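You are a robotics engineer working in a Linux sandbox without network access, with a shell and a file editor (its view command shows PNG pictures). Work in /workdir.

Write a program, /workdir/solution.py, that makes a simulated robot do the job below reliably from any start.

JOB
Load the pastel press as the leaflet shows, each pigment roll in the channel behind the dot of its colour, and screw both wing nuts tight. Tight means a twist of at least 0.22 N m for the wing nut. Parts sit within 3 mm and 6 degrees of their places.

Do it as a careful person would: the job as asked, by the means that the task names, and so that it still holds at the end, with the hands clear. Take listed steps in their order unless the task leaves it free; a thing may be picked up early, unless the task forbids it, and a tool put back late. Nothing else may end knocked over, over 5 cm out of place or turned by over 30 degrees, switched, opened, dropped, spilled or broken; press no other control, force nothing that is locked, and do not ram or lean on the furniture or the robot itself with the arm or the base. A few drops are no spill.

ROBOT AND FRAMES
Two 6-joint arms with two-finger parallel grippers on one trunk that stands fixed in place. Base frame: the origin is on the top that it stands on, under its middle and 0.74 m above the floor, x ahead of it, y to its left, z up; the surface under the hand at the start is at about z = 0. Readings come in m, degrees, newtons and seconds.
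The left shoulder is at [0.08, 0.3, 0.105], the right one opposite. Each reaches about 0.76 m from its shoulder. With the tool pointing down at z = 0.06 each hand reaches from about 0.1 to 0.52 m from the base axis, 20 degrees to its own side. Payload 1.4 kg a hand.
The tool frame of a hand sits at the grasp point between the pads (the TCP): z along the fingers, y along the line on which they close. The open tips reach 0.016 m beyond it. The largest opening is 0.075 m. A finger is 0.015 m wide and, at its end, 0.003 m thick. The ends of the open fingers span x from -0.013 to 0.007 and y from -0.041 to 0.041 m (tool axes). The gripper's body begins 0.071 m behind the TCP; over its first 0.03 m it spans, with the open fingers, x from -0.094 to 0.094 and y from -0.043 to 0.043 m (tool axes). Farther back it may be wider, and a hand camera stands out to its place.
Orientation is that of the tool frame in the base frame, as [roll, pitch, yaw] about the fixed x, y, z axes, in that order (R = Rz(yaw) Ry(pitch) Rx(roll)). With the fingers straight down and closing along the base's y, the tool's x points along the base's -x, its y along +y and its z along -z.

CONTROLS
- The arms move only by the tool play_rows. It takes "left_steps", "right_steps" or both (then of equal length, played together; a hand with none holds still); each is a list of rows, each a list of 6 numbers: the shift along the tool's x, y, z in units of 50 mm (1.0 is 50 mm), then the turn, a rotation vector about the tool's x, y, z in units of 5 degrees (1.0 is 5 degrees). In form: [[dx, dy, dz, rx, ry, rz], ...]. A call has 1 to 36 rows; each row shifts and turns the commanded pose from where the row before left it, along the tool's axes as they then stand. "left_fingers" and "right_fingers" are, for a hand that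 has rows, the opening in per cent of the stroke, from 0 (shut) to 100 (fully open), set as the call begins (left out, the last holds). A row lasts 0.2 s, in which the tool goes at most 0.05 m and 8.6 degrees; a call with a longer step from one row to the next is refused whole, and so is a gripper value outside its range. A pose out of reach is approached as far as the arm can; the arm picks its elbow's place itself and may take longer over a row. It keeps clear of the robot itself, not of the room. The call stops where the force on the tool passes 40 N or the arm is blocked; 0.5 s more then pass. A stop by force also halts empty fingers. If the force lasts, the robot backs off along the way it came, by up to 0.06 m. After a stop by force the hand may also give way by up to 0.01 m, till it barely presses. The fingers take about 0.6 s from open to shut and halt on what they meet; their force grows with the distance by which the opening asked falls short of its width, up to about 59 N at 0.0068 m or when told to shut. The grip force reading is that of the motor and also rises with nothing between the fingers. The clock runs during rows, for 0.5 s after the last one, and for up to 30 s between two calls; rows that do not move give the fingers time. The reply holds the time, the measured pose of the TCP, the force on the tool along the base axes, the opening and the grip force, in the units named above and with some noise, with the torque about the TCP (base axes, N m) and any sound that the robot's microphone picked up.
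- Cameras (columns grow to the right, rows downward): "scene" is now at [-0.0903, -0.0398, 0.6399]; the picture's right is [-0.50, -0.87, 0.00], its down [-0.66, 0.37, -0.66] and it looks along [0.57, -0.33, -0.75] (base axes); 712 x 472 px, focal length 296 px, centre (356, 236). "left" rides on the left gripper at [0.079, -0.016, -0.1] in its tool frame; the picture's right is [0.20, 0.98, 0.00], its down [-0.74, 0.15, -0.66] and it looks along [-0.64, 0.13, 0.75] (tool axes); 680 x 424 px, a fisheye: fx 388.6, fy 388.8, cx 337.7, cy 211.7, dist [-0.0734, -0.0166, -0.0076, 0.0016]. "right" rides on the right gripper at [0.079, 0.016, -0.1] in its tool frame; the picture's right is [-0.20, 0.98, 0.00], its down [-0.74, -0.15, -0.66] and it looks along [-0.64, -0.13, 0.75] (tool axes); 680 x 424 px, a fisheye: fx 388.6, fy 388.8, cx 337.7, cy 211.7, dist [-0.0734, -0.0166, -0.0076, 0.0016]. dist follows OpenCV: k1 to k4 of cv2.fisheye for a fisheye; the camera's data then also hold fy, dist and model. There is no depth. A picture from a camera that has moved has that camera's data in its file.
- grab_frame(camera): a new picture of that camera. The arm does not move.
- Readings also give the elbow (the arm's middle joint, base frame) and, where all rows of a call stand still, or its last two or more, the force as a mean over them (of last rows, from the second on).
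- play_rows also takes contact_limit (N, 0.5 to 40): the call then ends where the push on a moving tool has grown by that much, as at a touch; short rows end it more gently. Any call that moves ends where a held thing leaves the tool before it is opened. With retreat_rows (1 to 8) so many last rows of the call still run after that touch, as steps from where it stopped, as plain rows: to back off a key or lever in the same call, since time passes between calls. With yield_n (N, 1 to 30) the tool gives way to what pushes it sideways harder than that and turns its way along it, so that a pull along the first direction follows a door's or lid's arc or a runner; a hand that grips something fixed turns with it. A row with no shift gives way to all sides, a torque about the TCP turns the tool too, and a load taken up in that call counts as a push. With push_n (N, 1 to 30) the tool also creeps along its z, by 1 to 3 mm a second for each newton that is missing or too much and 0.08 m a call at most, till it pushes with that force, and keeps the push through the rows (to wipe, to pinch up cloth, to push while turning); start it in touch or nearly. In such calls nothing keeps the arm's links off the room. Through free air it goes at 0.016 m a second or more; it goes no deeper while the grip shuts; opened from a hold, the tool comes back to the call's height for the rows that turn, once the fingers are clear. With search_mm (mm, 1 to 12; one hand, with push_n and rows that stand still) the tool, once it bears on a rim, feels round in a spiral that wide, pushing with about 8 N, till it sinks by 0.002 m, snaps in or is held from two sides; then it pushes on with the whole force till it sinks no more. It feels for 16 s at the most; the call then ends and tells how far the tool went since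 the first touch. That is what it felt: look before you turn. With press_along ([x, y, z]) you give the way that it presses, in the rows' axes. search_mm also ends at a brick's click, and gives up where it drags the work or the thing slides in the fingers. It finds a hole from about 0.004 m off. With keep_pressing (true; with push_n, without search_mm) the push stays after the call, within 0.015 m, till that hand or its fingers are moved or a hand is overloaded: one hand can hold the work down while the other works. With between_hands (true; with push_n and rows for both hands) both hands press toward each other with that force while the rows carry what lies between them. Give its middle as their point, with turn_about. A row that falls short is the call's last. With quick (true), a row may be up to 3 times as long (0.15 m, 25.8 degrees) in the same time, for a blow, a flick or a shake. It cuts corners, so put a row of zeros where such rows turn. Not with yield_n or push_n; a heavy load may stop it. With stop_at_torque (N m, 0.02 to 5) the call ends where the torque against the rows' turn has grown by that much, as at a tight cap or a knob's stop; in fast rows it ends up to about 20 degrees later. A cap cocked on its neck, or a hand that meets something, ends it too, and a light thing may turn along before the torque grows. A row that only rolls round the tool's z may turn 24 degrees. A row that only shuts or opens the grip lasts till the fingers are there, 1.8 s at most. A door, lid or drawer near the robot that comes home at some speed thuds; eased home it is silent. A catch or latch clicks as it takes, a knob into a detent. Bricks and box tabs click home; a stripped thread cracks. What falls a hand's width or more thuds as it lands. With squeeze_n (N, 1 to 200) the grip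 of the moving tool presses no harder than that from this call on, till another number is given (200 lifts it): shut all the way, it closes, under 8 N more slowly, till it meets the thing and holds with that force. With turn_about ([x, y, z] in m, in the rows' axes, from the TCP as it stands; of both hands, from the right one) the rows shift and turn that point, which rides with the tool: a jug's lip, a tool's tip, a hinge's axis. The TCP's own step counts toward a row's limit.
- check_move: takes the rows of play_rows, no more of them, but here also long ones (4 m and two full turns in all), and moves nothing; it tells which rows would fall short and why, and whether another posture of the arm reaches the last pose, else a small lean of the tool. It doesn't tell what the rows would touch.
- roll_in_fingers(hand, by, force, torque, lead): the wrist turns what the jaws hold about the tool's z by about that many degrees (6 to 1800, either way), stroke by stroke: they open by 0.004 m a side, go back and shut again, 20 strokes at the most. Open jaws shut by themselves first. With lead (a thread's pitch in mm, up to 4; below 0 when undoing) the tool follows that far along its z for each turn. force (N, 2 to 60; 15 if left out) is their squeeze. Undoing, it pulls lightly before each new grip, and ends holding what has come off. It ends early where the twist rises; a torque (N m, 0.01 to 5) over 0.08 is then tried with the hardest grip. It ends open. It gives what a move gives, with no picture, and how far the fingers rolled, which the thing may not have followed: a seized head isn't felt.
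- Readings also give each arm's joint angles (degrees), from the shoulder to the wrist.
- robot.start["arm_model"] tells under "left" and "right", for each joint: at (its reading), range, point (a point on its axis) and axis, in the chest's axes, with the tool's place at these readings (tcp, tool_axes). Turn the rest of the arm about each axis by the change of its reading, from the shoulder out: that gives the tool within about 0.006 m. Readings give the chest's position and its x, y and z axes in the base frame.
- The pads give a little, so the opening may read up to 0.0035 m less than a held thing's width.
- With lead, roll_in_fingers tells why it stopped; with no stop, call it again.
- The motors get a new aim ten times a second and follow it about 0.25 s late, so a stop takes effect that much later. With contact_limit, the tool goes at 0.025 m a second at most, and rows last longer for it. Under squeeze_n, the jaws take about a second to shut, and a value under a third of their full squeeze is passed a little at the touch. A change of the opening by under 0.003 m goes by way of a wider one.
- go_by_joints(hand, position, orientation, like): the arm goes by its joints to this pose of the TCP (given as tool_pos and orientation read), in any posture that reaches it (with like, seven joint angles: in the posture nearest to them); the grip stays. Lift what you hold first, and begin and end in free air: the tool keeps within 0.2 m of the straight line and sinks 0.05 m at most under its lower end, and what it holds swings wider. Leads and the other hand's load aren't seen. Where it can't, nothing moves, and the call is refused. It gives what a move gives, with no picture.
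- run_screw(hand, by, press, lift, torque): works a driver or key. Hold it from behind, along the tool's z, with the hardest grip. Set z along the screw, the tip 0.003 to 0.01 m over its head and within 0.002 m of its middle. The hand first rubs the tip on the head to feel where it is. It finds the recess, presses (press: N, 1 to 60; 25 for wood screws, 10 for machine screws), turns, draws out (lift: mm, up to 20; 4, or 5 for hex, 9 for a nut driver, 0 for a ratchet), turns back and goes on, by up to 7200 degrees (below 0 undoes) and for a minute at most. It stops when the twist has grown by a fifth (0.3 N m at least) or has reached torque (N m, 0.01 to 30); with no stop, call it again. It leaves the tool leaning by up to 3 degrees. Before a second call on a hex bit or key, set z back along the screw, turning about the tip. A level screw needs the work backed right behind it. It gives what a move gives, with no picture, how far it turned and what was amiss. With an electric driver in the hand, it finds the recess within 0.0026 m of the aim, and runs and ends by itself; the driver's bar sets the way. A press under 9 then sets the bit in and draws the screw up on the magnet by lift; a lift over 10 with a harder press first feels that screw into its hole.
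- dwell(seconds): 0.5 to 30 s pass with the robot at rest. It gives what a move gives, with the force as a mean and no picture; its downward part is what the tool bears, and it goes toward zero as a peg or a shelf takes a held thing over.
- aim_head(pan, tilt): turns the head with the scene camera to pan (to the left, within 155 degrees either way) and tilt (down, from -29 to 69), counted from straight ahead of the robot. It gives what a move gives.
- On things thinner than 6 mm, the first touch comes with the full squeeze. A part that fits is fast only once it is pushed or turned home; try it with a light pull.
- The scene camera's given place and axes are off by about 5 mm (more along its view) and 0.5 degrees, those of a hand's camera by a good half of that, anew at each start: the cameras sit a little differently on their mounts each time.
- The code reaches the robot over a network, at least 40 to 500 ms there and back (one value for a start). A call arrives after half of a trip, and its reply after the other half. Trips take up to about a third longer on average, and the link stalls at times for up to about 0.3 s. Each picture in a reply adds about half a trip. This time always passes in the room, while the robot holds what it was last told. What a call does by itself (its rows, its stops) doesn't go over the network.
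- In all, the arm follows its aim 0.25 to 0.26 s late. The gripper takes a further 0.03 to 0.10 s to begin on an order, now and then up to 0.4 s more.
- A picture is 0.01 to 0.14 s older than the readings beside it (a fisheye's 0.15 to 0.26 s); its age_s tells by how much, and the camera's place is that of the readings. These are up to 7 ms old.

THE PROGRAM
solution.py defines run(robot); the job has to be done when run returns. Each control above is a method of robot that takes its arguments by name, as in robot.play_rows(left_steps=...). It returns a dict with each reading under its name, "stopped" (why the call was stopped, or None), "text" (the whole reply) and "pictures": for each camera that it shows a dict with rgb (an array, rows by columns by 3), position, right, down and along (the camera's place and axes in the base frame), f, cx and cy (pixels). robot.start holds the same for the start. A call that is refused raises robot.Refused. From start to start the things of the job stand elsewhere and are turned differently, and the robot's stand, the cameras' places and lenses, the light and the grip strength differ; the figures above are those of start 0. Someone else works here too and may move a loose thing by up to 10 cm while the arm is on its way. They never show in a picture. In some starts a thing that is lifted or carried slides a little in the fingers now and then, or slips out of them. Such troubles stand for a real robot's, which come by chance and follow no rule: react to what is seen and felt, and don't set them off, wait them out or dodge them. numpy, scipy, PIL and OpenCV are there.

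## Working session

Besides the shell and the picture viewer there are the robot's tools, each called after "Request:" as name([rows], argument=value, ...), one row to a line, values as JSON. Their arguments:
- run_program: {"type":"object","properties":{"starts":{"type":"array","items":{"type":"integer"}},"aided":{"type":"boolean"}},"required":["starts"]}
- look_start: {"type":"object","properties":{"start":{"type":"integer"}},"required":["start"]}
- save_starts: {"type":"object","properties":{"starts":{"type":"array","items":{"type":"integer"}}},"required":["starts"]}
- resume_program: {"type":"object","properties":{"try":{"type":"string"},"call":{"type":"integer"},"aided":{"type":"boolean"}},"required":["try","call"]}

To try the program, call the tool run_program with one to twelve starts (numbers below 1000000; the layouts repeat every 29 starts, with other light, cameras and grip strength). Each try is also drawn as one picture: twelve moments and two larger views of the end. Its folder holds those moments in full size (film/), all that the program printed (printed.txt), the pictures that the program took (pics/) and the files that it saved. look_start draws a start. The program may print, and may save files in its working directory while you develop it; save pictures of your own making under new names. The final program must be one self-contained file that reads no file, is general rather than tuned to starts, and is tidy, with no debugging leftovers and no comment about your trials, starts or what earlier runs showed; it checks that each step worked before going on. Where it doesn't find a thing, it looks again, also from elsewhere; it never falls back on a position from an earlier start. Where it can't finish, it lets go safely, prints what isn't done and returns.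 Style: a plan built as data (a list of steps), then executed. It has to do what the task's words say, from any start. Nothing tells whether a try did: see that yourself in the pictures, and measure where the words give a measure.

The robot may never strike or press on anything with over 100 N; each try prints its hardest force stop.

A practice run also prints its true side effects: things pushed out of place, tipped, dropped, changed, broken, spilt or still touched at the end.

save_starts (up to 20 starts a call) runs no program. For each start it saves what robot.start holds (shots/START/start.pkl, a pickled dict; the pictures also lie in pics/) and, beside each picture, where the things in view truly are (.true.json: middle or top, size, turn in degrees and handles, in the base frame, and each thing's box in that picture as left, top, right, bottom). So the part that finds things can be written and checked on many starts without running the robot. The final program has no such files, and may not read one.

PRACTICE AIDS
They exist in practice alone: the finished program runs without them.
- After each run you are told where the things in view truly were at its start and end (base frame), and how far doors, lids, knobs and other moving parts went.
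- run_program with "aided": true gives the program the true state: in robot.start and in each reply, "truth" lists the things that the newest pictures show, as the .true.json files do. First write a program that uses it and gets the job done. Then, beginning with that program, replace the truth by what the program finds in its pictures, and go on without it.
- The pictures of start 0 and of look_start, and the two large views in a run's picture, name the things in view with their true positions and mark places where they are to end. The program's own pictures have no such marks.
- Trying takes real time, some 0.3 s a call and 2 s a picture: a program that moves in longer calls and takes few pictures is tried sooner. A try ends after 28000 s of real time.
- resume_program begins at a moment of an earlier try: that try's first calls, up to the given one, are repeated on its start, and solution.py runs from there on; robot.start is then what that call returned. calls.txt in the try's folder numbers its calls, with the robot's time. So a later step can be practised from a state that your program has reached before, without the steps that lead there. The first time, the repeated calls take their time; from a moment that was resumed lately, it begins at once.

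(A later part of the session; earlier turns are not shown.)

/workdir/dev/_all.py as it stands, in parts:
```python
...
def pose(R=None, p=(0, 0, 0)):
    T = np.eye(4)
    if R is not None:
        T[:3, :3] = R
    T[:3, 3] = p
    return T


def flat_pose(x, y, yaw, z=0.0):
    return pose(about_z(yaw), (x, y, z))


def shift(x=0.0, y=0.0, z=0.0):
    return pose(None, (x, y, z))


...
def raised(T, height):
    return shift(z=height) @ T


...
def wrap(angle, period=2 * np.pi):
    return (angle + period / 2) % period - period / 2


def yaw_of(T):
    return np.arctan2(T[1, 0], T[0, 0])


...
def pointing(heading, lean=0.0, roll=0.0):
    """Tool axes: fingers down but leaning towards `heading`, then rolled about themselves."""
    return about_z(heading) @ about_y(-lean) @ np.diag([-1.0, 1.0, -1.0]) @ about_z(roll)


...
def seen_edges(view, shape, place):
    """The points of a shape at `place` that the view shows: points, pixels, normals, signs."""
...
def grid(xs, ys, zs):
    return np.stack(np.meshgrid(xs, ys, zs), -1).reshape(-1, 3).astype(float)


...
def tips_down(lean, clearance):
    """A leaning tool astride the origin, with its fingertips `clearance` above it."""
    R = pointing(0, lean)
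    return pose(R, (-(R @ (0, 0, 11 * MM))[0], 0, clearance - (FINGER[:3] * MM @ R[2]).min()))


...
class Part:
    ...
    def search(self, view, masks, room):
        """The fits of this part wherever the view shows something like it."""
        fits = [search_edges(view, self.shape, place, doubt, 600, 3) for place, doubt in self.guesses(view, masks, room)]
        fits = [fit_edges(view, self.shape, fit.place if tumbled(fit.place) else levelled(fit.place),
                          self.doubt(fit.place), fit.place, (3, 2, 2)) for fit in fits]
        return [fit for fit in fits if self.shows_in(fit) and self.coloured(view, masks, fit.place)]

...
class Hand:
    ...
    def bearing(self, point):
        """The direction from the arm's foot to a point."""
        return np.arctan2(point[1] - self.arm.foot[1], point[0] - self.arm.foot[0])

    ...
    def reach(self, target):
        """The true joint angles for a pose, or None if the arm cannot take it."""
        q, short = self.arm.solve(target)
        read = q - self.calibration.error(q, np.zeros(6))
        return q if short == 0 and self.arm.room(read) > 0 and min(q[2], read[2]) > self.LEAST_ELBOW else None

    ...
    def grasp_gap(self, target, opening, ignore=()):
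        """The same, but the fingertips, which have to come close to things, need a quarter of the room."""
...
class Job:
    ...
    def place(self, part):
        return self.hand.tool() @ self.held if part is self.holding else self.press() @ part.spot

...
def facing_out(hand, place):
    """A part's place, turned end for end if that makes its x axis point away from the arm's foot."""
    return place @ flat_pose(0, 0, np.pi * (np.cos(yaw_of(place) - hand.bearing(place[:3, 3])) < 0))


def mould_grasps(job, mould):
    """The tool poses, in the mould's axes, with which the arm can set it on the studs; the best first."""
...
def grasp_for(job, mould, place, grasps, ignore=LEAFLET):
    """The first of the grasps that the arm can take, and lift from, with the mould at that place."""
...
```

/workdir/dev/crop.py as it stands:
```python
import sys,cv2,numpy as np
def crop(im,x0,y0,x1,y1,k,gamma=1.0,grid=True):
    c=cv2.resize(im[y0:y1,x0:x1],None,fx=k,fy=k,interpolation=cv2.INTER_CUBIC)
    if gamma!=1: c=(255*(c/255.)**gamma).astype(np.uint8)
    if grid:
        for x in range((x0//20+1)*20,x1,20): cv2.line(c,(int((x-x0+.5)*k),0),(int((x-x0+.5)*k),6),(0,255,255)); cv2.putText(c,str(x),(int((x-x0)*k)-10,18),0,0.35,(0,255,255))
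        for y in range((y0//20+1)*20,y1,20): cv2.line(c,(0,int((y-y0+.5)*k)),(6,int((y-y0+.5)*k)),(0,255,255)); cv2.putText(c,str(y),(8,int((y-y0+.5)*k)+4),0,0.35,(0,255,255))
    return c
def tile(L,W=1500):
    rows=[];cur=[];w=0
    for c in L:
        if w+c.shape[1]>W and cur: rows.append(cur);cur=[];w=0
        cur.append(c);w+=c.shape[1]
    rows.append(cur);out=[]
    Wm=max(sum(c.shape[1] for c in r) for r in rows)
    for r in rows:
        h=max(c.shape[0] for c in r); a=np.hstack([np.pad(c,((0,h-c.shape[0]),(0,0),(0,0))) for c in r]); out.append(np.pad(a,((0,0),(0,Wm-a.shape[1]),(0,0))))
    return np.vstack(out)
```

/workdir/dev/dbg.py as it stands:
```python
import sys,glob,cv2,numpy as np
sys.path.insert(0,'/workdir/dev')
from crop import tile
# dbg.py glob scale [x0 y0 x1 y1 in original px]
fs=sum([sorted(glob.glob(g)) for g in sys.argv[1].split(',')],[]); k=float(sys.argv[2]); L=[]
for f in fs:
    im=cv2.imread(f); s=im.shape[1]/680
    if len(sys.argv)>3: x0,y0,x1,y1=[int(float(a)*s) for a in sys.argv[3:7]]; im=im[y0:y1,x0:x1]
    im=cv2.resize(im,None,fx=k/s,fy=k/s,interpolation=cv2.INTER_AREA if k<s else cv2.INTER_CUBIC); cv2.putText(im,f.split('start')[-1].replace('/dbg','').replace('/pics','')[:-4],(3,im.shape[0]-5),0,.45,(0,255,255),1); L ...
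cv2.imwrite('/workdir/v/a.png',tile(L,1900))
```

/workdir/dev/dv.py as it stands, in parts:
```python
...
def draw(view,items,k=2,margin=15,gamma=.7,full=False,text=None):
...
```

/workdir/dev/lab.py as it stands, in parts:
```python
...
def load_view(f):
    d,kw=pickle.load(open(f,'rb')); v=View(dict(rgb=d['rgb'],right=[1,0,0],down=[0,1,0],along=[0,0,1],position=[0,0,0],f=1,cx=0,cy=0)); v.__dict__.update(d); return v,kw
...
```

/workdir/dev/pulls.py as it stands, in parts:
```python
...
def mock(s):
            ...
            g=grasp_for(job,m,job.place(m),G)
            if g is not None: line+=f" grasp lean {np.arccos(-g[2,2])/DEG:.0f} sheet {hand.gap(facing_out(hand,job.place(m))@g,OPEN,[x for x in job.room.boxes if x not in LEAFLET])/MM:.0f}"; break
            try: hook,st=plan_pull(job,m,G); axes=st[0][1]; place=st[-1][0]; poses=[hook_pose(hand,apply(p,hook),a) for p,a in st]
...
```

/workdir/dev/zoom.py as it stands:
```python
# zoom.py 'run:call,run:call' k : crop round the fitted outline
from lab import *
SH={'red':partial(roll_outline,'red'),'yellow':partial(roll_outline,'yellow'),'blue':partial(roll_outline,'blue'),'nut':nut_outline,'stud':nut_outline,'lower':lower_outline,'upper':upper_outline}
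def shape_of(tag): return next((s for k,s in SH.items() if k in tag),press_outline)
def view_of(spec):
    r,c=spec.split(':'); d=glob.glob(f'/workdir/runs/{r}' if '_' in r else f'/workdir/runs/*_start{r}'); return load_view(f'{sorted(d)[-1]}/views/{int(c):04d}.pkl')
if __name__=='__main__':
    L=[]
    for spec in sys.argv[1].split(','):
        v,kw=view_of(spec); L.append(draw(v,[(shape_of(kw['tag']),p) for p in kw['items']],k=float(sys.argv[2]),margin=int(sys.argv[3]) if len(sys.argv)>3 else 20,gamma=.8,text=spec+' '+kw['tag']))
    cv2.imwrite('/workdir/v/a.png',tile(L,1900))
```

```bash
cd /workdir/runs; python3 - <<'E'
import glob,re
for f in sorted(glob.glob('027_*/log.txt')):
    plan=None; out=None
    L=open(f).read().split('\n')
    for i,l in enumerate(L):
        if 'STEP 5' in l: m='L'
        if 'STEP 10' in l: m='U'
        if 'pull plan' in l: plan=re.search(r'hook=.*',l).group(0)
        if 'hooked' in l:
            s=f[9:12]+' '+m+' '+l.split()[0]+' '+re.sub(r'\s+',' ',plan).replace('hook=','').replace('axes=','').replace('steps=','n').replace('.','')+' z'+re.findall(r'[-\d.]+',l.split('miss=')[1])[2]+' |'
            k=i+1; P=[]
            while 'pulling' in L[k]:
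                g=re.search(r'goal=(\d+).* lag=(\S+) drag=(\S+) miss=\[(.*)\]',L[k]); P.append(f"{float(g[2]):.0f}/{float(g[3]):.1f}/{float(g[4].split()[2]):.0f}"); k+=1
            print(s,' '.join(P if len(P)<8 else P[:4]+['..']+P[-3:]),'STOP' if 'STOP' in L[k] else '')
E
```

```text
174 L 46 [ 345 -18 18 ] [ 15 55 -90] n18 z2. | -1/3.2/4 -1/3.1/4 -2/3.1/2 0/3.0/0 .. 1/3.3/-2 4/3.4/-2 7/3.6/-2 
174 L 72 [ 345 -18 18 ] [ 0 40 0] n5 z6.5 | -3/3.2/6 -1/3.1/6 
174 U 189 [-69 0 20] [ 0 35 0] n10 z1.5 | 5/3.6/2 4/3.9/0 5/4.1/0 4/4.3/1 0/4.5/2 
179 L 56 [345 18 18 ] [ 0 50 0] n12 z7.1 | -8/3.2/8 -8/2.8/8 -4/2.4/7 -6/2.2/7 -0/2.0/7 1/2.0/7 
180 L 100 [345 18 18 ] [ 15 50 -50] n15 z5.8 | -10/3.2/7 -12/2.7/4 -2/2.1/7 -5/2.0/8 -1/1.8/7 -0/1.7/8 0/1.7/8 
183 U 287 [69 0 20] [ 0 50 50] n35 z1. | -13/3.6/16 
183 U 303 [69 0 20] [ 0 50 50] n25 z2.7 | -16/3.6/-3 -17/2.8/-3 -8/2.0/16 
183 U 320 [69 0 20] [ 0 45 70] n23 z1.4 | 3/3.6/-1 -24/3.8/18 
183 U 337 [69 0 20] [ 0 45 70] n26 z1.9 | -23/3.6/18 
183 U 353 [69 0 20] [ 0 45 70] n29 z-3.8 | -7/3.6/-7 -26/3.3/-6 -20/2.0/-6 -8/1.0/14 
183 U 372 [69 0 20] [ 0 50 70] n23 z2. | -18/3.6/18 
183 U 388 [69 0 20] [ 0 50 70] n23 z1.1 |  STOP
183 U 404 [69 0 20] [ 0 50 70] n24 z1.1 | -6/3.6/-2 -17/3.3/17 
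183 U 421 [69 0 20] [ 0 50 70] n24 z1.5 | -26/3.6/18 
183 U 435 [69 0 20] [ 0 50 70] n25 z0.8 | -15/3.6/17 
183 U 451 [69 0 20] [ 0 45 90] n22 z-0. | -10/3.6/-2 -8/3.1/17 
183 U 465 [69 0 20] [ 0 45 90] n26 z-0.1 | -11/3.6/-1 1/3.1/18 
183 U 482 [69 0 20] [ 0 45 90] n23 z-0.8 | -13/3.6/15 
183 U 496 [69 0 20] [-15 50 50] n22 z-3.8 | -20/3.6/13 
183 U 512 [69 0 20] [-15 50 50] n23 z1.6 | -14/3.6/10 3/2.9/17 
183 U 529 [69 0 20] [-15 50 50] n28 z2.1 | 2/3.6/-1 -12/3.7/12 
183 U 546 [69 0 20] [-15 50 70] n22 z-3.1 | -23/3.6/17 
183 U 564 [69 0 20] [-15 50 25] n22 z3.2 | -1/3.6/3 6/3.6/2 5/3.9/3 -29/4.2/19 
183 U 583 [69 0 20] [ 0 50 0] n40 z2.5 | 1/3.6/1 13/3.7/2 5/4.3/1 -25/4.6/16 
183 U 601 [69 0 20] [-15 50 0] n15 z4. | 5/3.6/3 9/3.9/3 -26/4.3/19 
183 U 619 [69 0 20] [ 0 50 0] n40 z3.7 | 8/3.6/1 7/4.0/-0 -9/4.4/17 
183 U 637 [69 0 20] [ 0 40 -90] n28 z-1.3 | 1/3.6/-1 -13/3.7/-2 -6/3.0/-2 -18/2.7/18 
183 U 655 [69 0 20] [ 0 45 -70] n28 z0.6 | -6/3.6/1 -13/3.3/1 -2/2.7/1 -22/2.5/21 
185 L 38 [ 345 -18 18 ] [ 0 50 0] n6 z5.9 | -7/3.2/8 -12/2.9/9 -0/2.2/7 
185 U 178 [69 0 20] [ 15 50 -90] n21 z0.5 |  STOP
185 U 191 [69 0 20] [ 15 50 -90] n21 z0.7 | -24/3.6/19 
185 U 207 [69 0 20] [ 0 55 70] n38 z0.7 | 9/3.6/-0 -33/4.1/16 
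185 U 224 [69 0 20] [ 15 50 -90] n45 z-2. | -30/3.6/-1 -14/2.1/-2 -11/1.4/18 
185 U 242 [69 0 20] [ 15 50 -90] n19 z-1.5 | -32/3.6/18 
185 U 257 [69 0 20] [ 15 50 -90] n20 z-1.7 | -30/3.6/18 
185 U 273 [69 0 20] [ 15 50 -90] n21 z-0.1 |  STOP
185 U 289 [69 0 20] [ 15 50 -90] n22 z-0.6 |  STOP
185 U 305 [69 0 20] [ 15 50 -90] n20 z-1. | -36/3.6/18 
185 U 321 [69 0 20] [ 15 55 -70] n20 z-2.8 | -26/3.6/16 
185 U 337 [69 0 20] [ 15 50 -90] n20 z1.1 |  STOP
185 U 353 [69 0 20] [ 15 55 -70] n20 z-2.6 | -31/3.6/15 
185 U 369 [69 0 20] [-15 55 70] n37 z0.8 | -34/3.6/17 
185 U 385 [69 0 20] [-15 55 70] n38 z2. | 7/3.6/0 -34/4.0/18 
185 U 400 [69 0 20] [-15 55 70] n36 z2.6 | 9/3.6/0 -36/4.0/19 
185 U 417 [69 0 20] [ 0 55 -90] n36 z-2.8 | -18/3.6/-1 -16/2.7/-2 -15/1.9/16 
185 U 435 [69 0 20] [-15 55 70] n34 z1.1 | -35/3.6/17 
187 L 43 [345 18 18 ] [ 0 35 0] n8 z3.8 | -3/3.2/4 2/3.1/5 -2/3.2/4 -1/3.0/4 
187 U 169 [-69 0 20] [ 15 60 -70] n20 z0.7 | -1/3.6/-0 -5/3.6/-2 -18/3.3/18 
187 U 184 [-69 0 20] [ 0 55 -70] n18 z0.8 | 3/3.6/1 0/3.8/-0 -4/3.8/-1 -20/3.6/17 
187 U 200 [-69 0 20] [15 55 0] n14 z-2.2 | -9/3.6/-1 -22/3.2/18 
187 U 217 [-69 0 20] [15 55 0] n14 z-2.6 | -1/3.6/-2 -3/3.6/-2 -18/3.4/16 
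187 U 234 [-69 0 20] [ 0 50 0] n13 z1.7 | -2/3.6/1 1/3.5/-2 -5/3.6/-2 -17/3.3/17 
187 U 253 [-69 0 20] [ 0 45 0] n10 z1.4 | 0/3.6/0 -3/3.6/-2 STOP
187 U 271 [-69 0 20] [ 0 40 0] n8 z3.3 | 2/3.6/2 4/3.7/0 -16/3.9/19 
188 L 56 [-345 18 18 ] [ 0 55 -70] n43 z0.3 | -0/3.2/2 -0/3.2/2 -4/3.2/1 4/3.0/1 .. -6/3.5/4 5/3.2/4 -5/3.4/4 
188 L 94 [345 18 18 ] [ 0 35 -25] n10 z4.3 | -4/3.2/5 2/3.0/4 1/3.1/4 2/3.1/4 1/3.2/3 
188 L 115 [ 345 -18 18 ] [ 0 35 0] n5 z3.5 | -3/3.2/6 -3/3.0/6 
188 L 130 [ 345 -18 18 ] [ 0 35 0] n5 z5.7 | -4/3.2/6 -3/3.0/6 
188 L 147 [345 18 18 ] [ 0 35 0] n4 z3. | -5/3.2/4 0/3.0/3 
189 L 58 [-345 -18 18 ] [ 15 55 -70] n20 z5.1 | -7/3.2/6 -5/2.8/5 -4/2.6/4 3/2.4/4 .. 13/3.2/2 9/3.8/1 8/4.3/1 
189 L 86 [-345 -18 18 ] [ 0 40 0] n17 z5.9 | -11/3.2/6 -3/2.7/7 -6/2.5/6 -3/2.2/6 .. 0/2.1/4 -0/2.1/4 -3/2.1/4 
189 U 207 [-69 0 20] [ 0 40 0] n12 z9. | -11/3.6/11 -6/3.1/11 -9/2.8/10 -5/2.4/10 -6/2.1/10 -1/1.8/9 
190 L 56 [-345 18 18 ] [-15 60 70] n24 z3. | -0/3.2/3 -3/3.2/4 -0/3.1/2 -3/3.0/2 -3/2.9/3 -19/2.8/17 
192 L 113 [69 0 18] [ 15 45 -25] n20 z-0.7 | -4/3.2/-1 4/3.0/-2 -1/3.2/-1 -3/3.2/-2 .. -3/3.5/-1 -0/3.4/-1 0/3.3/-1 
192 U 233 [-69 0 20] [ 0 40 0] n9 z-2.6 | 1/3.6/1 7/3.7/1 5/4.1/2 0/4.3/2 
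194 L 105 [345 18 18 ] [ 0 55 -70] n27 z2.9 | -3/3.2/3 -5/3.1/4 -2/2.8/4 3/2.7/3 -11/2.9/13 
194 L 125 [345 18 18 ] [ 0 45 -50] n23 z4.2 | 1/3.2/4 -1/3.2/3 -3/3.2/3 -3/3.1/3 .. -1/3.4/2 2/3.4/3 -0/3.5/3 
198 U 181 [-69 0 20] [ 0 45 70] n25 z1.3 | -8/3.6/-1 -3/3.2/-0 -14/3.1/19 
198 U 199 [-69 0 20] [ 0 45 70] n28 z-1.9 | -11/3.6/-4 -20/3.1/11 -5/2.0/12 
198 U 216 [-69 0 20] [ 0 45 70] n25 z1.3 | -17/3.6/18 
198 U 232 [-69 0 20] [-15 50 50] n32 z2.9 | 8/3.6/3 9/4.0/2 -1/4.5/2 -0/4.4/4 -5/4.4/4 -5/4.2/1 -36/3.9/20 
198 U 254 [-69 0 20] [ 0 45 -90] n36 z-1.5 | -4/3.6/-2 -15/3.4/19 
198 U 279 [-69 0 20] [ 0 45 -90] n39 z-2.5 | 8/3.6/-3 8/4.0/-3 -8/4.4/-4 -6/4.0/-4 .. -21/3.5/-3 -0/2.4/-3 -8/2.4/16 
198 U 304 [69 0 20] [ 15 50 -70] n26 z2.4 | -27/3.6/18 
198 U 319 [69 0 20] [ 15 50 -70] n26 z0.3 | -29/3.6/17 
198 U 333 [69 0 20] [ 0 55 50] n25 z1.9 | 6/3.6/3 6/3.9/3 7/4.2/3 -39/4.6/18 
198 U 352 [69 0 20] [ 15 45 -90] n21 z-0.5 | -8/3.6/-0 -28/3.2/20 
198 U 369 [69 0 20] [ 15 45 -90] n19 z2. | -22/3.6/22 
198 U 386 [69 0 20] [ 15 45 -90] n22 z0.4 | -13/3.6/18 
198 U 399 [69 0 20] [ 15 50 -70] n19 z-2.1 |  STOP
198 U 415 [69 0 20] [ 15 50 -70] n17 z-4.9 | -14/3.6/14 
198 U 428 [69 0 20] [ 15 50 -70] n19 z-3. | -27/3.6/16 
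198 U 442 [69 0 20] [ 15 50 -70] n22 z-1.8 | -33/3.6/16 
198 U 456 [69 0 20] [ 0 55 50] n39 z3.6 | -24/3.6/-1 2/2.4/17 
198 U 472 [69 0 20] [-15 55 50] n39 z2.7 | 1/3.6/1 4/3.7/-1 6/3.9/4 -17/4.1/18 
198 U 489 [69 0 20] [ 15 50 -50] n25 z3. | -21/3.6/19 
198 U 506 [69 0 20] [ 15 50 -50] n25 z2. | 2/3.6/-0 STOP
```

```bash
cd /workdir/runs; grep "STEP 10" -A62 027_start187/log.txt | grep -v -E "  fix|pull plan" | cut -c1-130 | sed -n '2,40p'; cd ../dev; python3 - <<'E'
from zoom import *
L=[]
for spec in ['187:195','187:212','187:229','187:266','198:228','183:578']:
    r,c=spec.split(':'); fs=sorted(glob.glob(f'/workdir/runs/027_start{r}/views/*.pkl')); f=[f for f in fs if int(f[-8:-4])<=int(c)+2][-1]
    v,kw=load_view(f)
    im=draw(v,[],k=3,full=True,gamma=.7); _,uv,_,_=seen_edges(v,upper_outline,kw['items'][0])
    for u in uv: cv2.circle(im,tuple(((u+.5)*3).astype(int)),2,(255,0,255),-1)
    im=im[200:850,450:1550].copy(); cv2.putText(im,r+':'+f[-8:-4],(5,20),0,.7,(0,255,255),2); L.append(cv2.resize(im,None,fx=.57,fy=.57,interpolation=cv2.INTER_AREA))
cv2.imwrite('/workdir/v/a.png',tile(L,1900))
E
```

```text
143 track upper mould share 0.78 n 196 by=[-1.6 -1.3  0.1 -0.1  0.3  0.1] true=[-0.2  3.6 -1.4]
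143 push options=[  17. -998.   17. -998.   16. -999.   16. -999.   17. -998.   17. -998.   16. -999.   16. -999.]
147 pushed share 0.86 n 32 gap=-0.007 moved=0.016
150 pushed share 0.85 n 29 gap=-0. moved=0.02
153 pushed share 0.95 n 26 gap=0.003 moved=0.025
156 pushed share 0.94 n 31 gap=0.004 moved=0.03
160 track upper mould share 0.74 n 214 by=[-0.5  0.  -1.6 -0.6 -0.2  0.1] true=[0.2 3.9 0.2]
162 track upper mould share 0.71 n 201 by=[ 0.9 -1.   0.5 -0.4 -0.   0.1] true=[-1.   3.7 -0.4]
164 track upper mould share 0.72 n 147 by=[ 0.6 -0.4 -0.8 -0.1  0.2 -0.3] true=[-1.8  3.4  0.4]
167 over hole miss=[ 0.3 -0.1  0.1 -0.   0.3 -0.5]
169 hooked miss=[ 3.5  0.3  0.7 -0.5 -0.8  0.1] F=[-1.   0.6  4.1]
170 pulling goal=2. lag=-1.154 drag=3.624 miss=[ 0.8 -0.9 -0.3 -0.2 -0.2 -0.6]
171 pulling goal=4. lag=-5.167 drag=3.566 miss=[ 6.1  1.6 -2.1  0.1 -0.8  0.6]
172 pulling goal=6. lag=-17.516 drag=3.308 miss=[ 11.3 -13.4  17.7  -2.6  -3.6   0.1]
175 track upper mould share 0.72 n 196 by=[ 4.7 -2.5  3.2  0.6  0.6  8.7] true=[ 1.2  1.8 -3.2]
177 track upper mould share 0.84 n 198 by=[ 2.1 -2.6 -2.5 -1.7 -0.2  0.3] true=[-1.9  2.2 -0.6]
179 track upper mould share 0.74 n 215 by=[-0.3  1.1 -0.3  0.1 -0.3  0.5] true=[-0.9  1.6 -0.3]
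181 track upper mould share 0.67 n 167 by=[-0.2 -1.2 -0.3 -0.6  0.  -0.1] true=[-1.5  2.5 -0.1]
182 over hole miss=[-0.4 -0.6 -0.2 -0.  -0.2 -0.1]
184 hooked miss=[ 1.5  0.3  0.8 -0.2 -0.3  0.2] F=[-0.9  0.5  5.8]
185 pulling goal=2. lag=2.729 drag=3.624 miss=[-1.6  2.3  0.8  0.5  0.4 -0.2]
186 pulling goal=4. lag=0.381 drag=3.76 miss=[-1.7 -1.7 -0.2  0.3  0.1 -0.2]
187 pulling goal=6. lag=-3.838 drag=3.779 miss=[ 3.1 -2.3 -1.2 -0.6 -0.5  0.3]
188 pulling goal=8. lag=-20.004 drag=3.588 miss=[ 13.5 -14.7  17.3  -3.2  -3.8  -0.4]
191 track upper mould share 0.74 n 202 by=[13.2 -7.2  0.5 -1.3 -0.4 13.5] true=[-1.8  6.5 -0.5]
193 track upper mould share 0.78 n 195 by=[-1.3  1.3  0.4 -0.1  0.1 -0.1] true=[-0.1  5.9 -0.9]
195 track upper mould share 0.75 n 212 by=[ 6.5 -1.  -1.3 -0.1  0.2 -0.2] true=[-6.4  4.   0.4]
197 track upper mould share 0.71 n 215 by=[-3.2  1.   0.  -0.2 -0.   0.3] true=[-3.   4.5  0.4]
198 over hole miss=[-0.1  0.  -0.9 -0.  -0.1 -0.1]
200 hooked miss=[-2.6  0.  -2.2  0.   0.7 -0.2] F=[-0.8 -0.4  4.3]
201 pulling goal=2. lag=-8.931 drag=3.624 miss=[  2.9 -10.4  -0.9  -1.7  -0.9  -1.1]
202 pulling goal=4. lag=-22.428 drag=3.177 miss=[21.1 -7.7 17.8 -2.4 -5.3  0.4]
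205 track upper mould share 0.75 n 203 by=[11.3 -5.2 -0.3 -1.2 -0.3 10. ] true=[-3.5  4.9  0.3]
207 track upper mould share 0.80 n 187 by=[ 1.5  1.8  0.6 -0.2  0.5 -1.1] true=[-4.1  2.5 -0.3]
209 track upper mould share 0.74 n 215 by=[-0.9 -1.9  0.1 -0.4 -0.2  0.5] true=[-4.   4.6 -0.5]
211 track upper mould share 0.70 n 215 by=[-1.9 -0.  -1.4  0.1 -0.   0.1] true=[-2.3  5.5  0.9]
215 over hole miss=[-0.5  0.8 -1.8 -0.4  0.2  0.3]
217 hooked miss=[-1.7  1.4 -2.6  0.3  0.5  0.1] F=[ 3.1 -2.   4.1]
```

View /workdir/v/a.png

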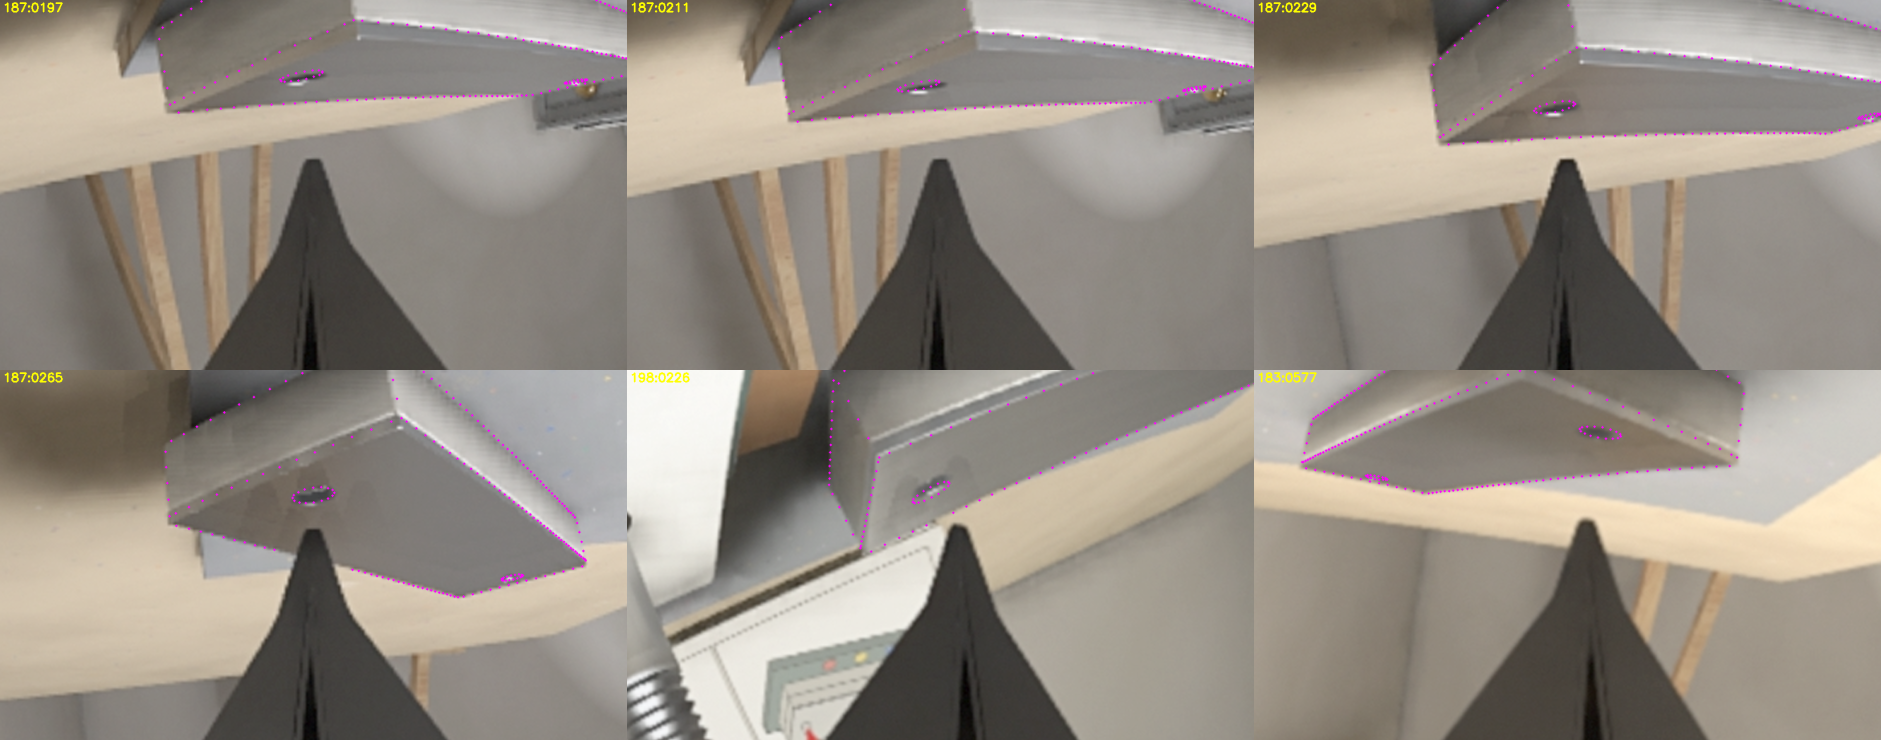

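```bash
cd /workdir/dev; (python3 pulls.py 'range(15)' /workdir/v/p1.png > /tmp/p1.txt &  python3 pulls.py 'range(15,29)' /workdir/v/p2.png > /tmp/p2.txt; wait); cat /tmp/p1.txt /tmp/p2.txt | sed 's/grasps://g; s/grasp lean/G/g' | cut -c1-200
```

```text
 0 | lower 23  pull 34cm h34 [  0  50 -70] sheet 23 G 25 sheet 38 (3s) | upper 23  pull 13cm h69 [ 0 35  0] sheet 16 G 30 sheet 11 (0s)
 1 | lower 27  pull 15cm h34 [ 0 45  0] sheet 27 G 25 sheet 29 (0s) | upper 27  G 30 sheet 9 (0s)
 2 | lower 27  pull 18cm h34 [ 15  50 -50] sheet 32 G 30 sheet 32 (1s) | upper 27  G 25 sheet 48 (0s)
 3 | lower 27  pull 8cm h34 [ 0 45  0] sheet 10 G 35 sheet 9 (1s) | upper 27  G 45 sheet -11 (0s)
 4 | lower 27  pull 4cm h34 [ 0 35  0] sheet -22 G 35 sheet -23 (0s) | upper 27  G 25 sheet 38 (0s)
 5 | lower 27  pull 12cm h34 [  0  50 -25] sheet -27 G 40 sheet -16 (1s) | upper 27  G 35 sheet -37 (0s)
 6 | lower 27  pull 16cm h34 [ 15  50 -50] sheet 39 G 35 sheet 45 (1s) | upper 27  G 25 sheet 37 (0s)
 7 | lower 27  pull 3cm h34 [-15  35   0] sheet 42 G 25 sheet 39 (0s) | upper 27  G 45 sheet -26 (0s)
 8 | lower 27  G 30 sheet 72 (0s) | upper 27  G 30 sheet 30 (0s)
 9 | lower 14  pull 3cm h69 [ 0 35  0] sheet 317 G 35 sheet 277 (0s) | upper 14  pull 26cm h69 [ 0 50 50] sheet 77 G 40 sheet 68 (1s)
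10 | lower 27  pull 15cm h34 [ 0 50  0] sheet 17 G 30 sheet 17 (1s) | upper 27  pull 7cm h69 [ 0 35  0] sheet 11 G 30 sheet 11 (0s)
11 | lower 14  pull 4cm h34 [ 0 50  0] sheet 352 G 45 sheet 336 (1s) | upper 14  pull 18cm h69 [ 0 55 70] sheet 195 G 40 sheet 280 (3s)
12 | lower 27  pull 10cm h34 [  0  50 -50] sheet 0 G 35 sheet 7 (1s) | upper 27  G 25 sheet 32 (0s)
13 | lower 23  pull 7cm h34 [ 0 35  0] sheet 6 G 30 sheet 5 (0s) | upper 23  pull 19cm h69 [  0  60 -70] sheet -20 G 40 sheet -3 (1s)
14 | lower 23  pull 45cm h34 [  0  55 -50] sheet -17 G 35 sheet -3 (2s) | upper 23  G 30 sheet 25 (0s)
15 | lower 23  pull 19cm h34 [ 15  55 -70] sheet -32 G 35 sheet -35 (3s) | upper 23  pull 10cm h69 [ 0 40  0] sheet -38 G 35 sheet -39 (0s)
16 | lower 25  pull 23cm h34 [ 15  55 -90] sheet 157 G 35 sheet 251 (14s) | upper 25  pull 14cm h69 [-15  45   0] sheet 206 G 35 sheet 246 (0s)
17 | lower 27  G 25 sheet 18 (0s) | upper 27  pull 9cm h69 [ 0 45  0] sheet -10 G 40 sheet -9 (0s)
18 | lower 23  pull 10cm h34 [  0  50 -70] sheet 47 pull 18cm h69 [ 15  55 -70] sheet 43 G 30 sheet 26 (10s) | upper 23  pull 9cm h69 [ 0 40  0] sheet 27 G 35 sheet 34 (0s)
19 | lower 25  pull 4cm h34 [ 0 45  0] sheet 268 G 40 sheet 268 (0s) | upper 25  pull 12cm h69 [ 0 50  0] sheet 46 G 40 sheet 9 (0s)
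20 | lower 27  pull 26cm h34 [ 15  50 -70] sheet -23 G 35 sheet -27 (1s) | upper 27  G 25 sheet -13 (0s)
21 | lower 27  pull 14cm h34 [ 0 50  0] sheet 29 G 30 sheet 31 (0s) | upper 27  pull 4cm h69 [ 0 35  0] sheet 39 G 30 sheet 39 (0s)
22 | lower 27  G 35 sheet 8 (0s) | upper 27  G 30 sheet -37 (0s)
23 | lower 27  pull 10cm h34 [  0  45 -25] sheet 51 G 35 sheet 48 (0s) | upper 27  G 25 sheet 44 (0s)
24 | lower 14  G 40 sheet 266 (0s) | upper 14  pull 32cm h69 [ 30  55 -25] sheet 60 G 40 sheet 266 (4s)
25 | lower 25  pull 5cm h69 [ 0 40  0] sheet 290 G 45 sheet 270 (0s) | upper 25  pull 20cm h69 [  0  50 -25] sheet 75 G 35 sheet 45 (1s)
26 | lower 27  pull 15cm h34 [ 15  50 -50] sheet 13 G 35 sheet 14 (1s) | upper 27  pull 5cm h69 [ 0 35  0] sheet 9 G 35 sheet 9 (0s)
27 | lower 23  G 45 sheet 5 (0s) | upper 23  G 40 sheet 59 (0s)
28 | lower 25  G 40 sheet 272 (0s) | upper 25  pull 13cm h69 [15 45  0] sheet 95 G 40 sheet 61 (0s)
```

```bash
cd /workdir/runs; grep "STEP 5" -A60 027_start190/log.txt | grep -v -E "  fix" | cut -c1-150 | sed -n '10,34p'; cd ../dev; python3 dbg.py '../runs/027_start190/dbg/00[67][0-9]*' 0.55
```

```text
57 pulling goal=2. lag=-0.047 drag=3.204 miss=[ 0.5  0.   3.4 -0.2 -0.3  0.1]
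58 pulling goal=4. lag=-2.883 drag=3.202 miss=[ 3.1 -1.4  3.5 -0.5 -0.8 -0.1]
59 pulling goal=6. lag=-0.328 drag=3.057 miss=[ 2.   1.3  2.3  0.1 -0.5  0.4]
60 pulling goal=8. lag=-2.987 drag=3.041 miss=[ 3.6 -0.9  2.1 -0.3 -1.1 -0.1]
61 pulling goal=10. lag=-2.739 drag=2.892 miss=[ 4.5 -0.9  2.8 -0.3 -1.3  0. ]
62 pulling goal=12. lag=-18.951 drag=2.755 miss=[17.3 -7.8 16.7 -1.1 -5.  -0.5]
65 track lower mould share 0.25 n 308 by=[ -0.8  11.4   1.4   0.2   0.8 -16.8] true=[-35.   21.   18.6]
65 found lower mould share 0.61 n 147 true=[ 47.6 294.4  -4.9]
67 track lower mould share 0.12 n 307 by=[-2.1 -3.8 -2.3 -9.9  0.1  1. ] true=[ 43.5 295.1  -3.7]
69 survey
69 found lower mould share 0.70 n 280 true=[ 71.  338.   33.4]
71 track lower mould share 0.69 n 297 by=[ 9.4 -9.5 -1.9 -8.6 -3.8  5. ] true=[ 75.9 326.9  32.4]
71 pull plan seen=24. solved=1. hook=[34.5 18.  18. ] axes=[  0.  45. -70.] steps=13.
73 track lower mould share 0.39 n 239 by=[ 4.8 -1.2 -6.5  6.5 -4.8 18.2] true=[ 79.4 321.   36.8]
73 TROUBLE why=set the lower mould on the studs: the lower mould is not where it was seen @ fit_mould>pull_closer>close_in
76 track lower mould share 0.57 n 308 by=[ 1.   5.8  2.5 -6.7 -2.7  0.2] true=[ 78.5 333.8  32.8]
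76 pull plan seen=24. solved=1. hook=[34.5 18.  18. ] axes=[  0.  50. -50.] steps=13.
76 push options=[-998. -998. -998. -998. -999. -999. -999. -999. -998. -998. -998. -998. -999. -999. -999. -999.]
78 track lower mould share 0.20 n 290 by=[ -3.4  -1.    1.5 -23.6  -9.4  10.5] true=[ 74.3 337.4  34.4]
78 TROUBLE why=set the lower mould on the studs: the lower mould is not where it was seen @ fit_mould>pull_closer>close_in
81 track lower mould share 0.57 n 308 by=[ 0.7 -0.5  1.2  0.   0.1 -0.6] true=[ 79.  333.8  31.4]
81 pull plan seen=24. solved=1. hook=[34.5 18.  18. ] axes=[  0.  50. -50.] steps=13.
81 push options=[-998. -998. -998. -998. -999. -999. -999. -999. -998. -998. -998. -998. -999. -999. -999. -999.]
83 track lower mould share 0.21 n 302 by=[  1.9   0.5   0.3 -25.  -12.    7.1] true=[ 80.3 336.8  34.1]
83 TROUBLE why=set the lower mould on the studs: the lower mould is not where it was seen @ fit_mould>pull_closer>close_in
```

View /workdir/v/a.png

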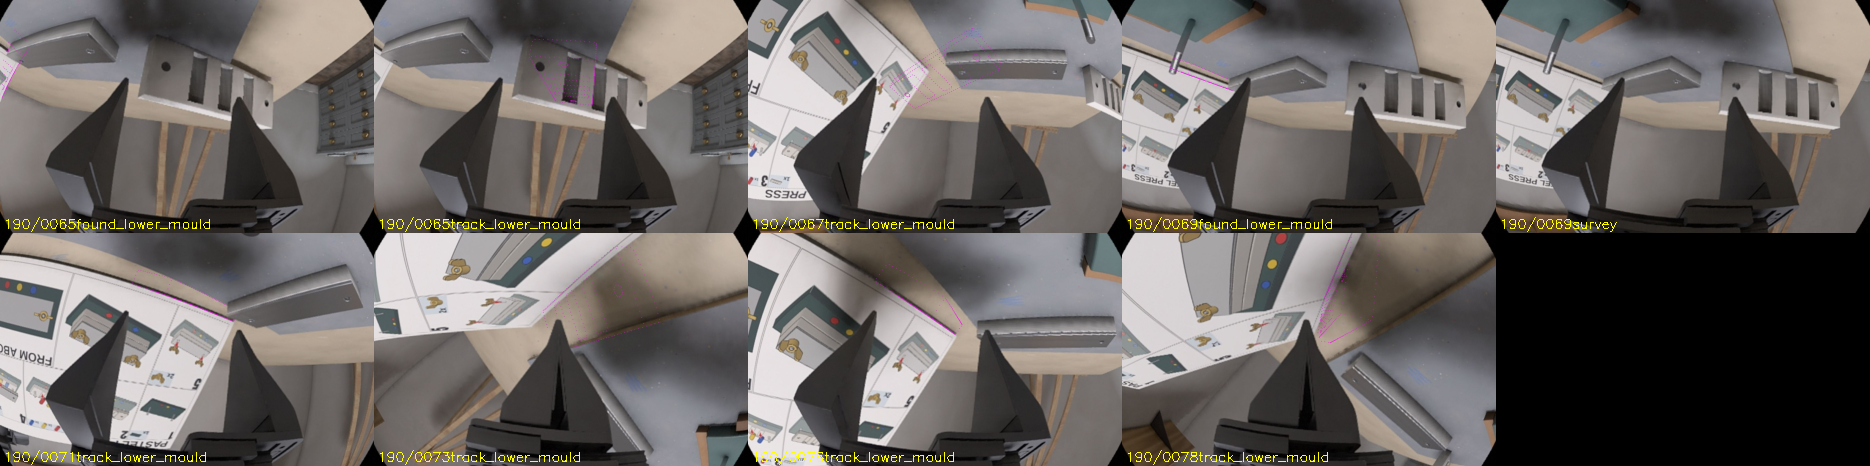

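```bash
cd /workdir/dev; cat > /tmp/pinch.py <<'E'
import sys; sys.path.insert(0,'/workdir/dev')
from pulls import *
dv.DEV=lambda *a,**k:None
job=mock(0); hand=job.hand
for L in range(30,81,5):
    r=max(r for r in np.arange(.5,.85,.002) if hand.reach(shift(hand.arm.foot[0]+r,hand.arm.foot[1],.022)@pose(pointing(0,L*DEG))@shift(-.0064,0,-.0155)) is not None); print(L,round(r,3),end='; ')
print()
for s in range(29):
    job=mock(s); hand=job.hand; line=f'{s:2d}'
    for m in (job.lower,job.upper):
        P=facing_out(hand,job.place(m)); G=mould_grasps(job,m)
        r=np.linalg.norm(P[:2,3]-hand.arm.foot); off=wrap(yaw_of(P)-hand.bearing(P[:3,3]))/DEG
        line+=f' | r {r:.3f} off {off:4.0f} '
        if grasp_for(job,m,P,G) is not None: line+='direct'.ljust(34); continue
        best=(-9,)
        for along,L,ask in grid((-74,-60,-45,-30),np.arange(10,61,5),(0,-12,12,-22,22)):
            T=P@flat_pose(along*MM,0,ask*DEG,m.height-11*MM)@tips_down(L*DEG,0)
            g=hand.grasp_gap(T,OPEN,LEAFLET+(m.name,))
            if hand.reach(raised(T,.01)) is None: continue
            best=max(best,(min(g,.012)/MM-abs(ask)/5-abs(along)/50-L/100,g/MM,along,L,ask))
        line+=('none' if best[0]==-9 else 'gap %3.0f along %3.0f L %2.0f ask %3.0f'%best[1:]).ljust(34)
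    print(line)
E
python3 /tmp/pinch.py
```

```text
30 0.588; 35 0.612; 40 0.634; 45 0.658; 50 0.68; 55 0.7; 60 0.718; 65 0.736; 70 0.75; 75 0.764; 80 0.774; 
 0 | r 0.736 off  -47 none                               | r 0.586 off  -89 none                              
 1 | r 0.675 off  -83 none                               | r 0.584 off   17 direct                            
 2 | r 0.719 off  -73 none                               | r 0.560 off   -4 direct                            
 3 | r 0.674 off  -10 gap  18 along -45 L 40 ask   0     | r 0.667 off    9 direct                            
 4 | r 0.594 off   64 gap  24 along -30 L 45 ask -12     | r 0.556 off    3 direct                            
 5 | r 0.715 off  -51 none                               | r 0.575 off   45 direct                            
 6 | r 0.724 off  -71 none                               | r 0.539 off    3 direct                            
 7 | r 0.508 off  -81 gap  30 along -30 L 20 ask  12     | r 0.646 off   22 direct                            
 8 | r 0.532 off  -52 direct                             | r 0.557 off  -30 direct                            
 9 | r 0.630 off   37 gap  23 along -60 L 35 ask   0     | r 0.746 off   -9 none                              
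10 | r 0.698 off  -69 none                               | r 0.619 off  -63 gap  16 along -30 L 45 ask  22    
11 | r 0.687 off  -20 gap  22 along -45 L 45 ask   0     | r 0.768 off  -39 none                              
12 | r 0.707 off   26 gap  14 along -74 L 45 ask -12     | r 0.356 off  -15 direct                            
13 | r 0.616 off  -50 gap  13 along -45 L 40 ask  12     | r 0.745 off   77 none                              
14 | r 0.723 off   86 none                               | r 0.533 off  -50 direct                            
15 | r 0.710 off   83 none                               | r 0.632 off   77 none                              
16 | r 0.759 off   84 none                               | r 0.677 off  -59 none                              
17 | r 0.526 off  -14 direct                             | r 0.707 off  -13 gap  12 along -60 L 45 ask  12    
18 | r 0.730 off   11 none                               | r 0.643 off   68 gap   1 along -30 L 55 ask -22    
19 | r 0.667 off  -39 gap  24 along -74 L 45 ask   0     | r 0.719 off   40 gap   3 along -74 L 50 ask -22    
20 | r 0.741 off  -57 none                               | r 0.512 off   63 direct                            
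21 | r 0.679 off  -53 none                               | r 0.548 off  -75 gap  38 along -30 L 40 ask  12    
22 | r 0.565 off  -49 direct                             | r 0.564 off  -18 direct                            
23 | r 0.689 off  -10 gap  17 along -60 L 40 ask   0     | r 0.489 off   29 direct                            
24 | r 0.644 off   -3 direct                             | r 0.738 off   31 none                              
25 | r 0.699 off    9 gap  14 along -45 L 45 ask   0     | r 0.711 off   59 none                              
26 | r 0.715 off  -82 none                               | r 0.633 off  -46 gap  16 along -60 L 45 ask   0    
27 | r 0.634 off   32 direct                             | r 0.583 off  -48 direct                            
28 | r 0.648 off   -2 direct                             | r 0.705 off   35 gap  16 along -74 L 45 ask -22    
```

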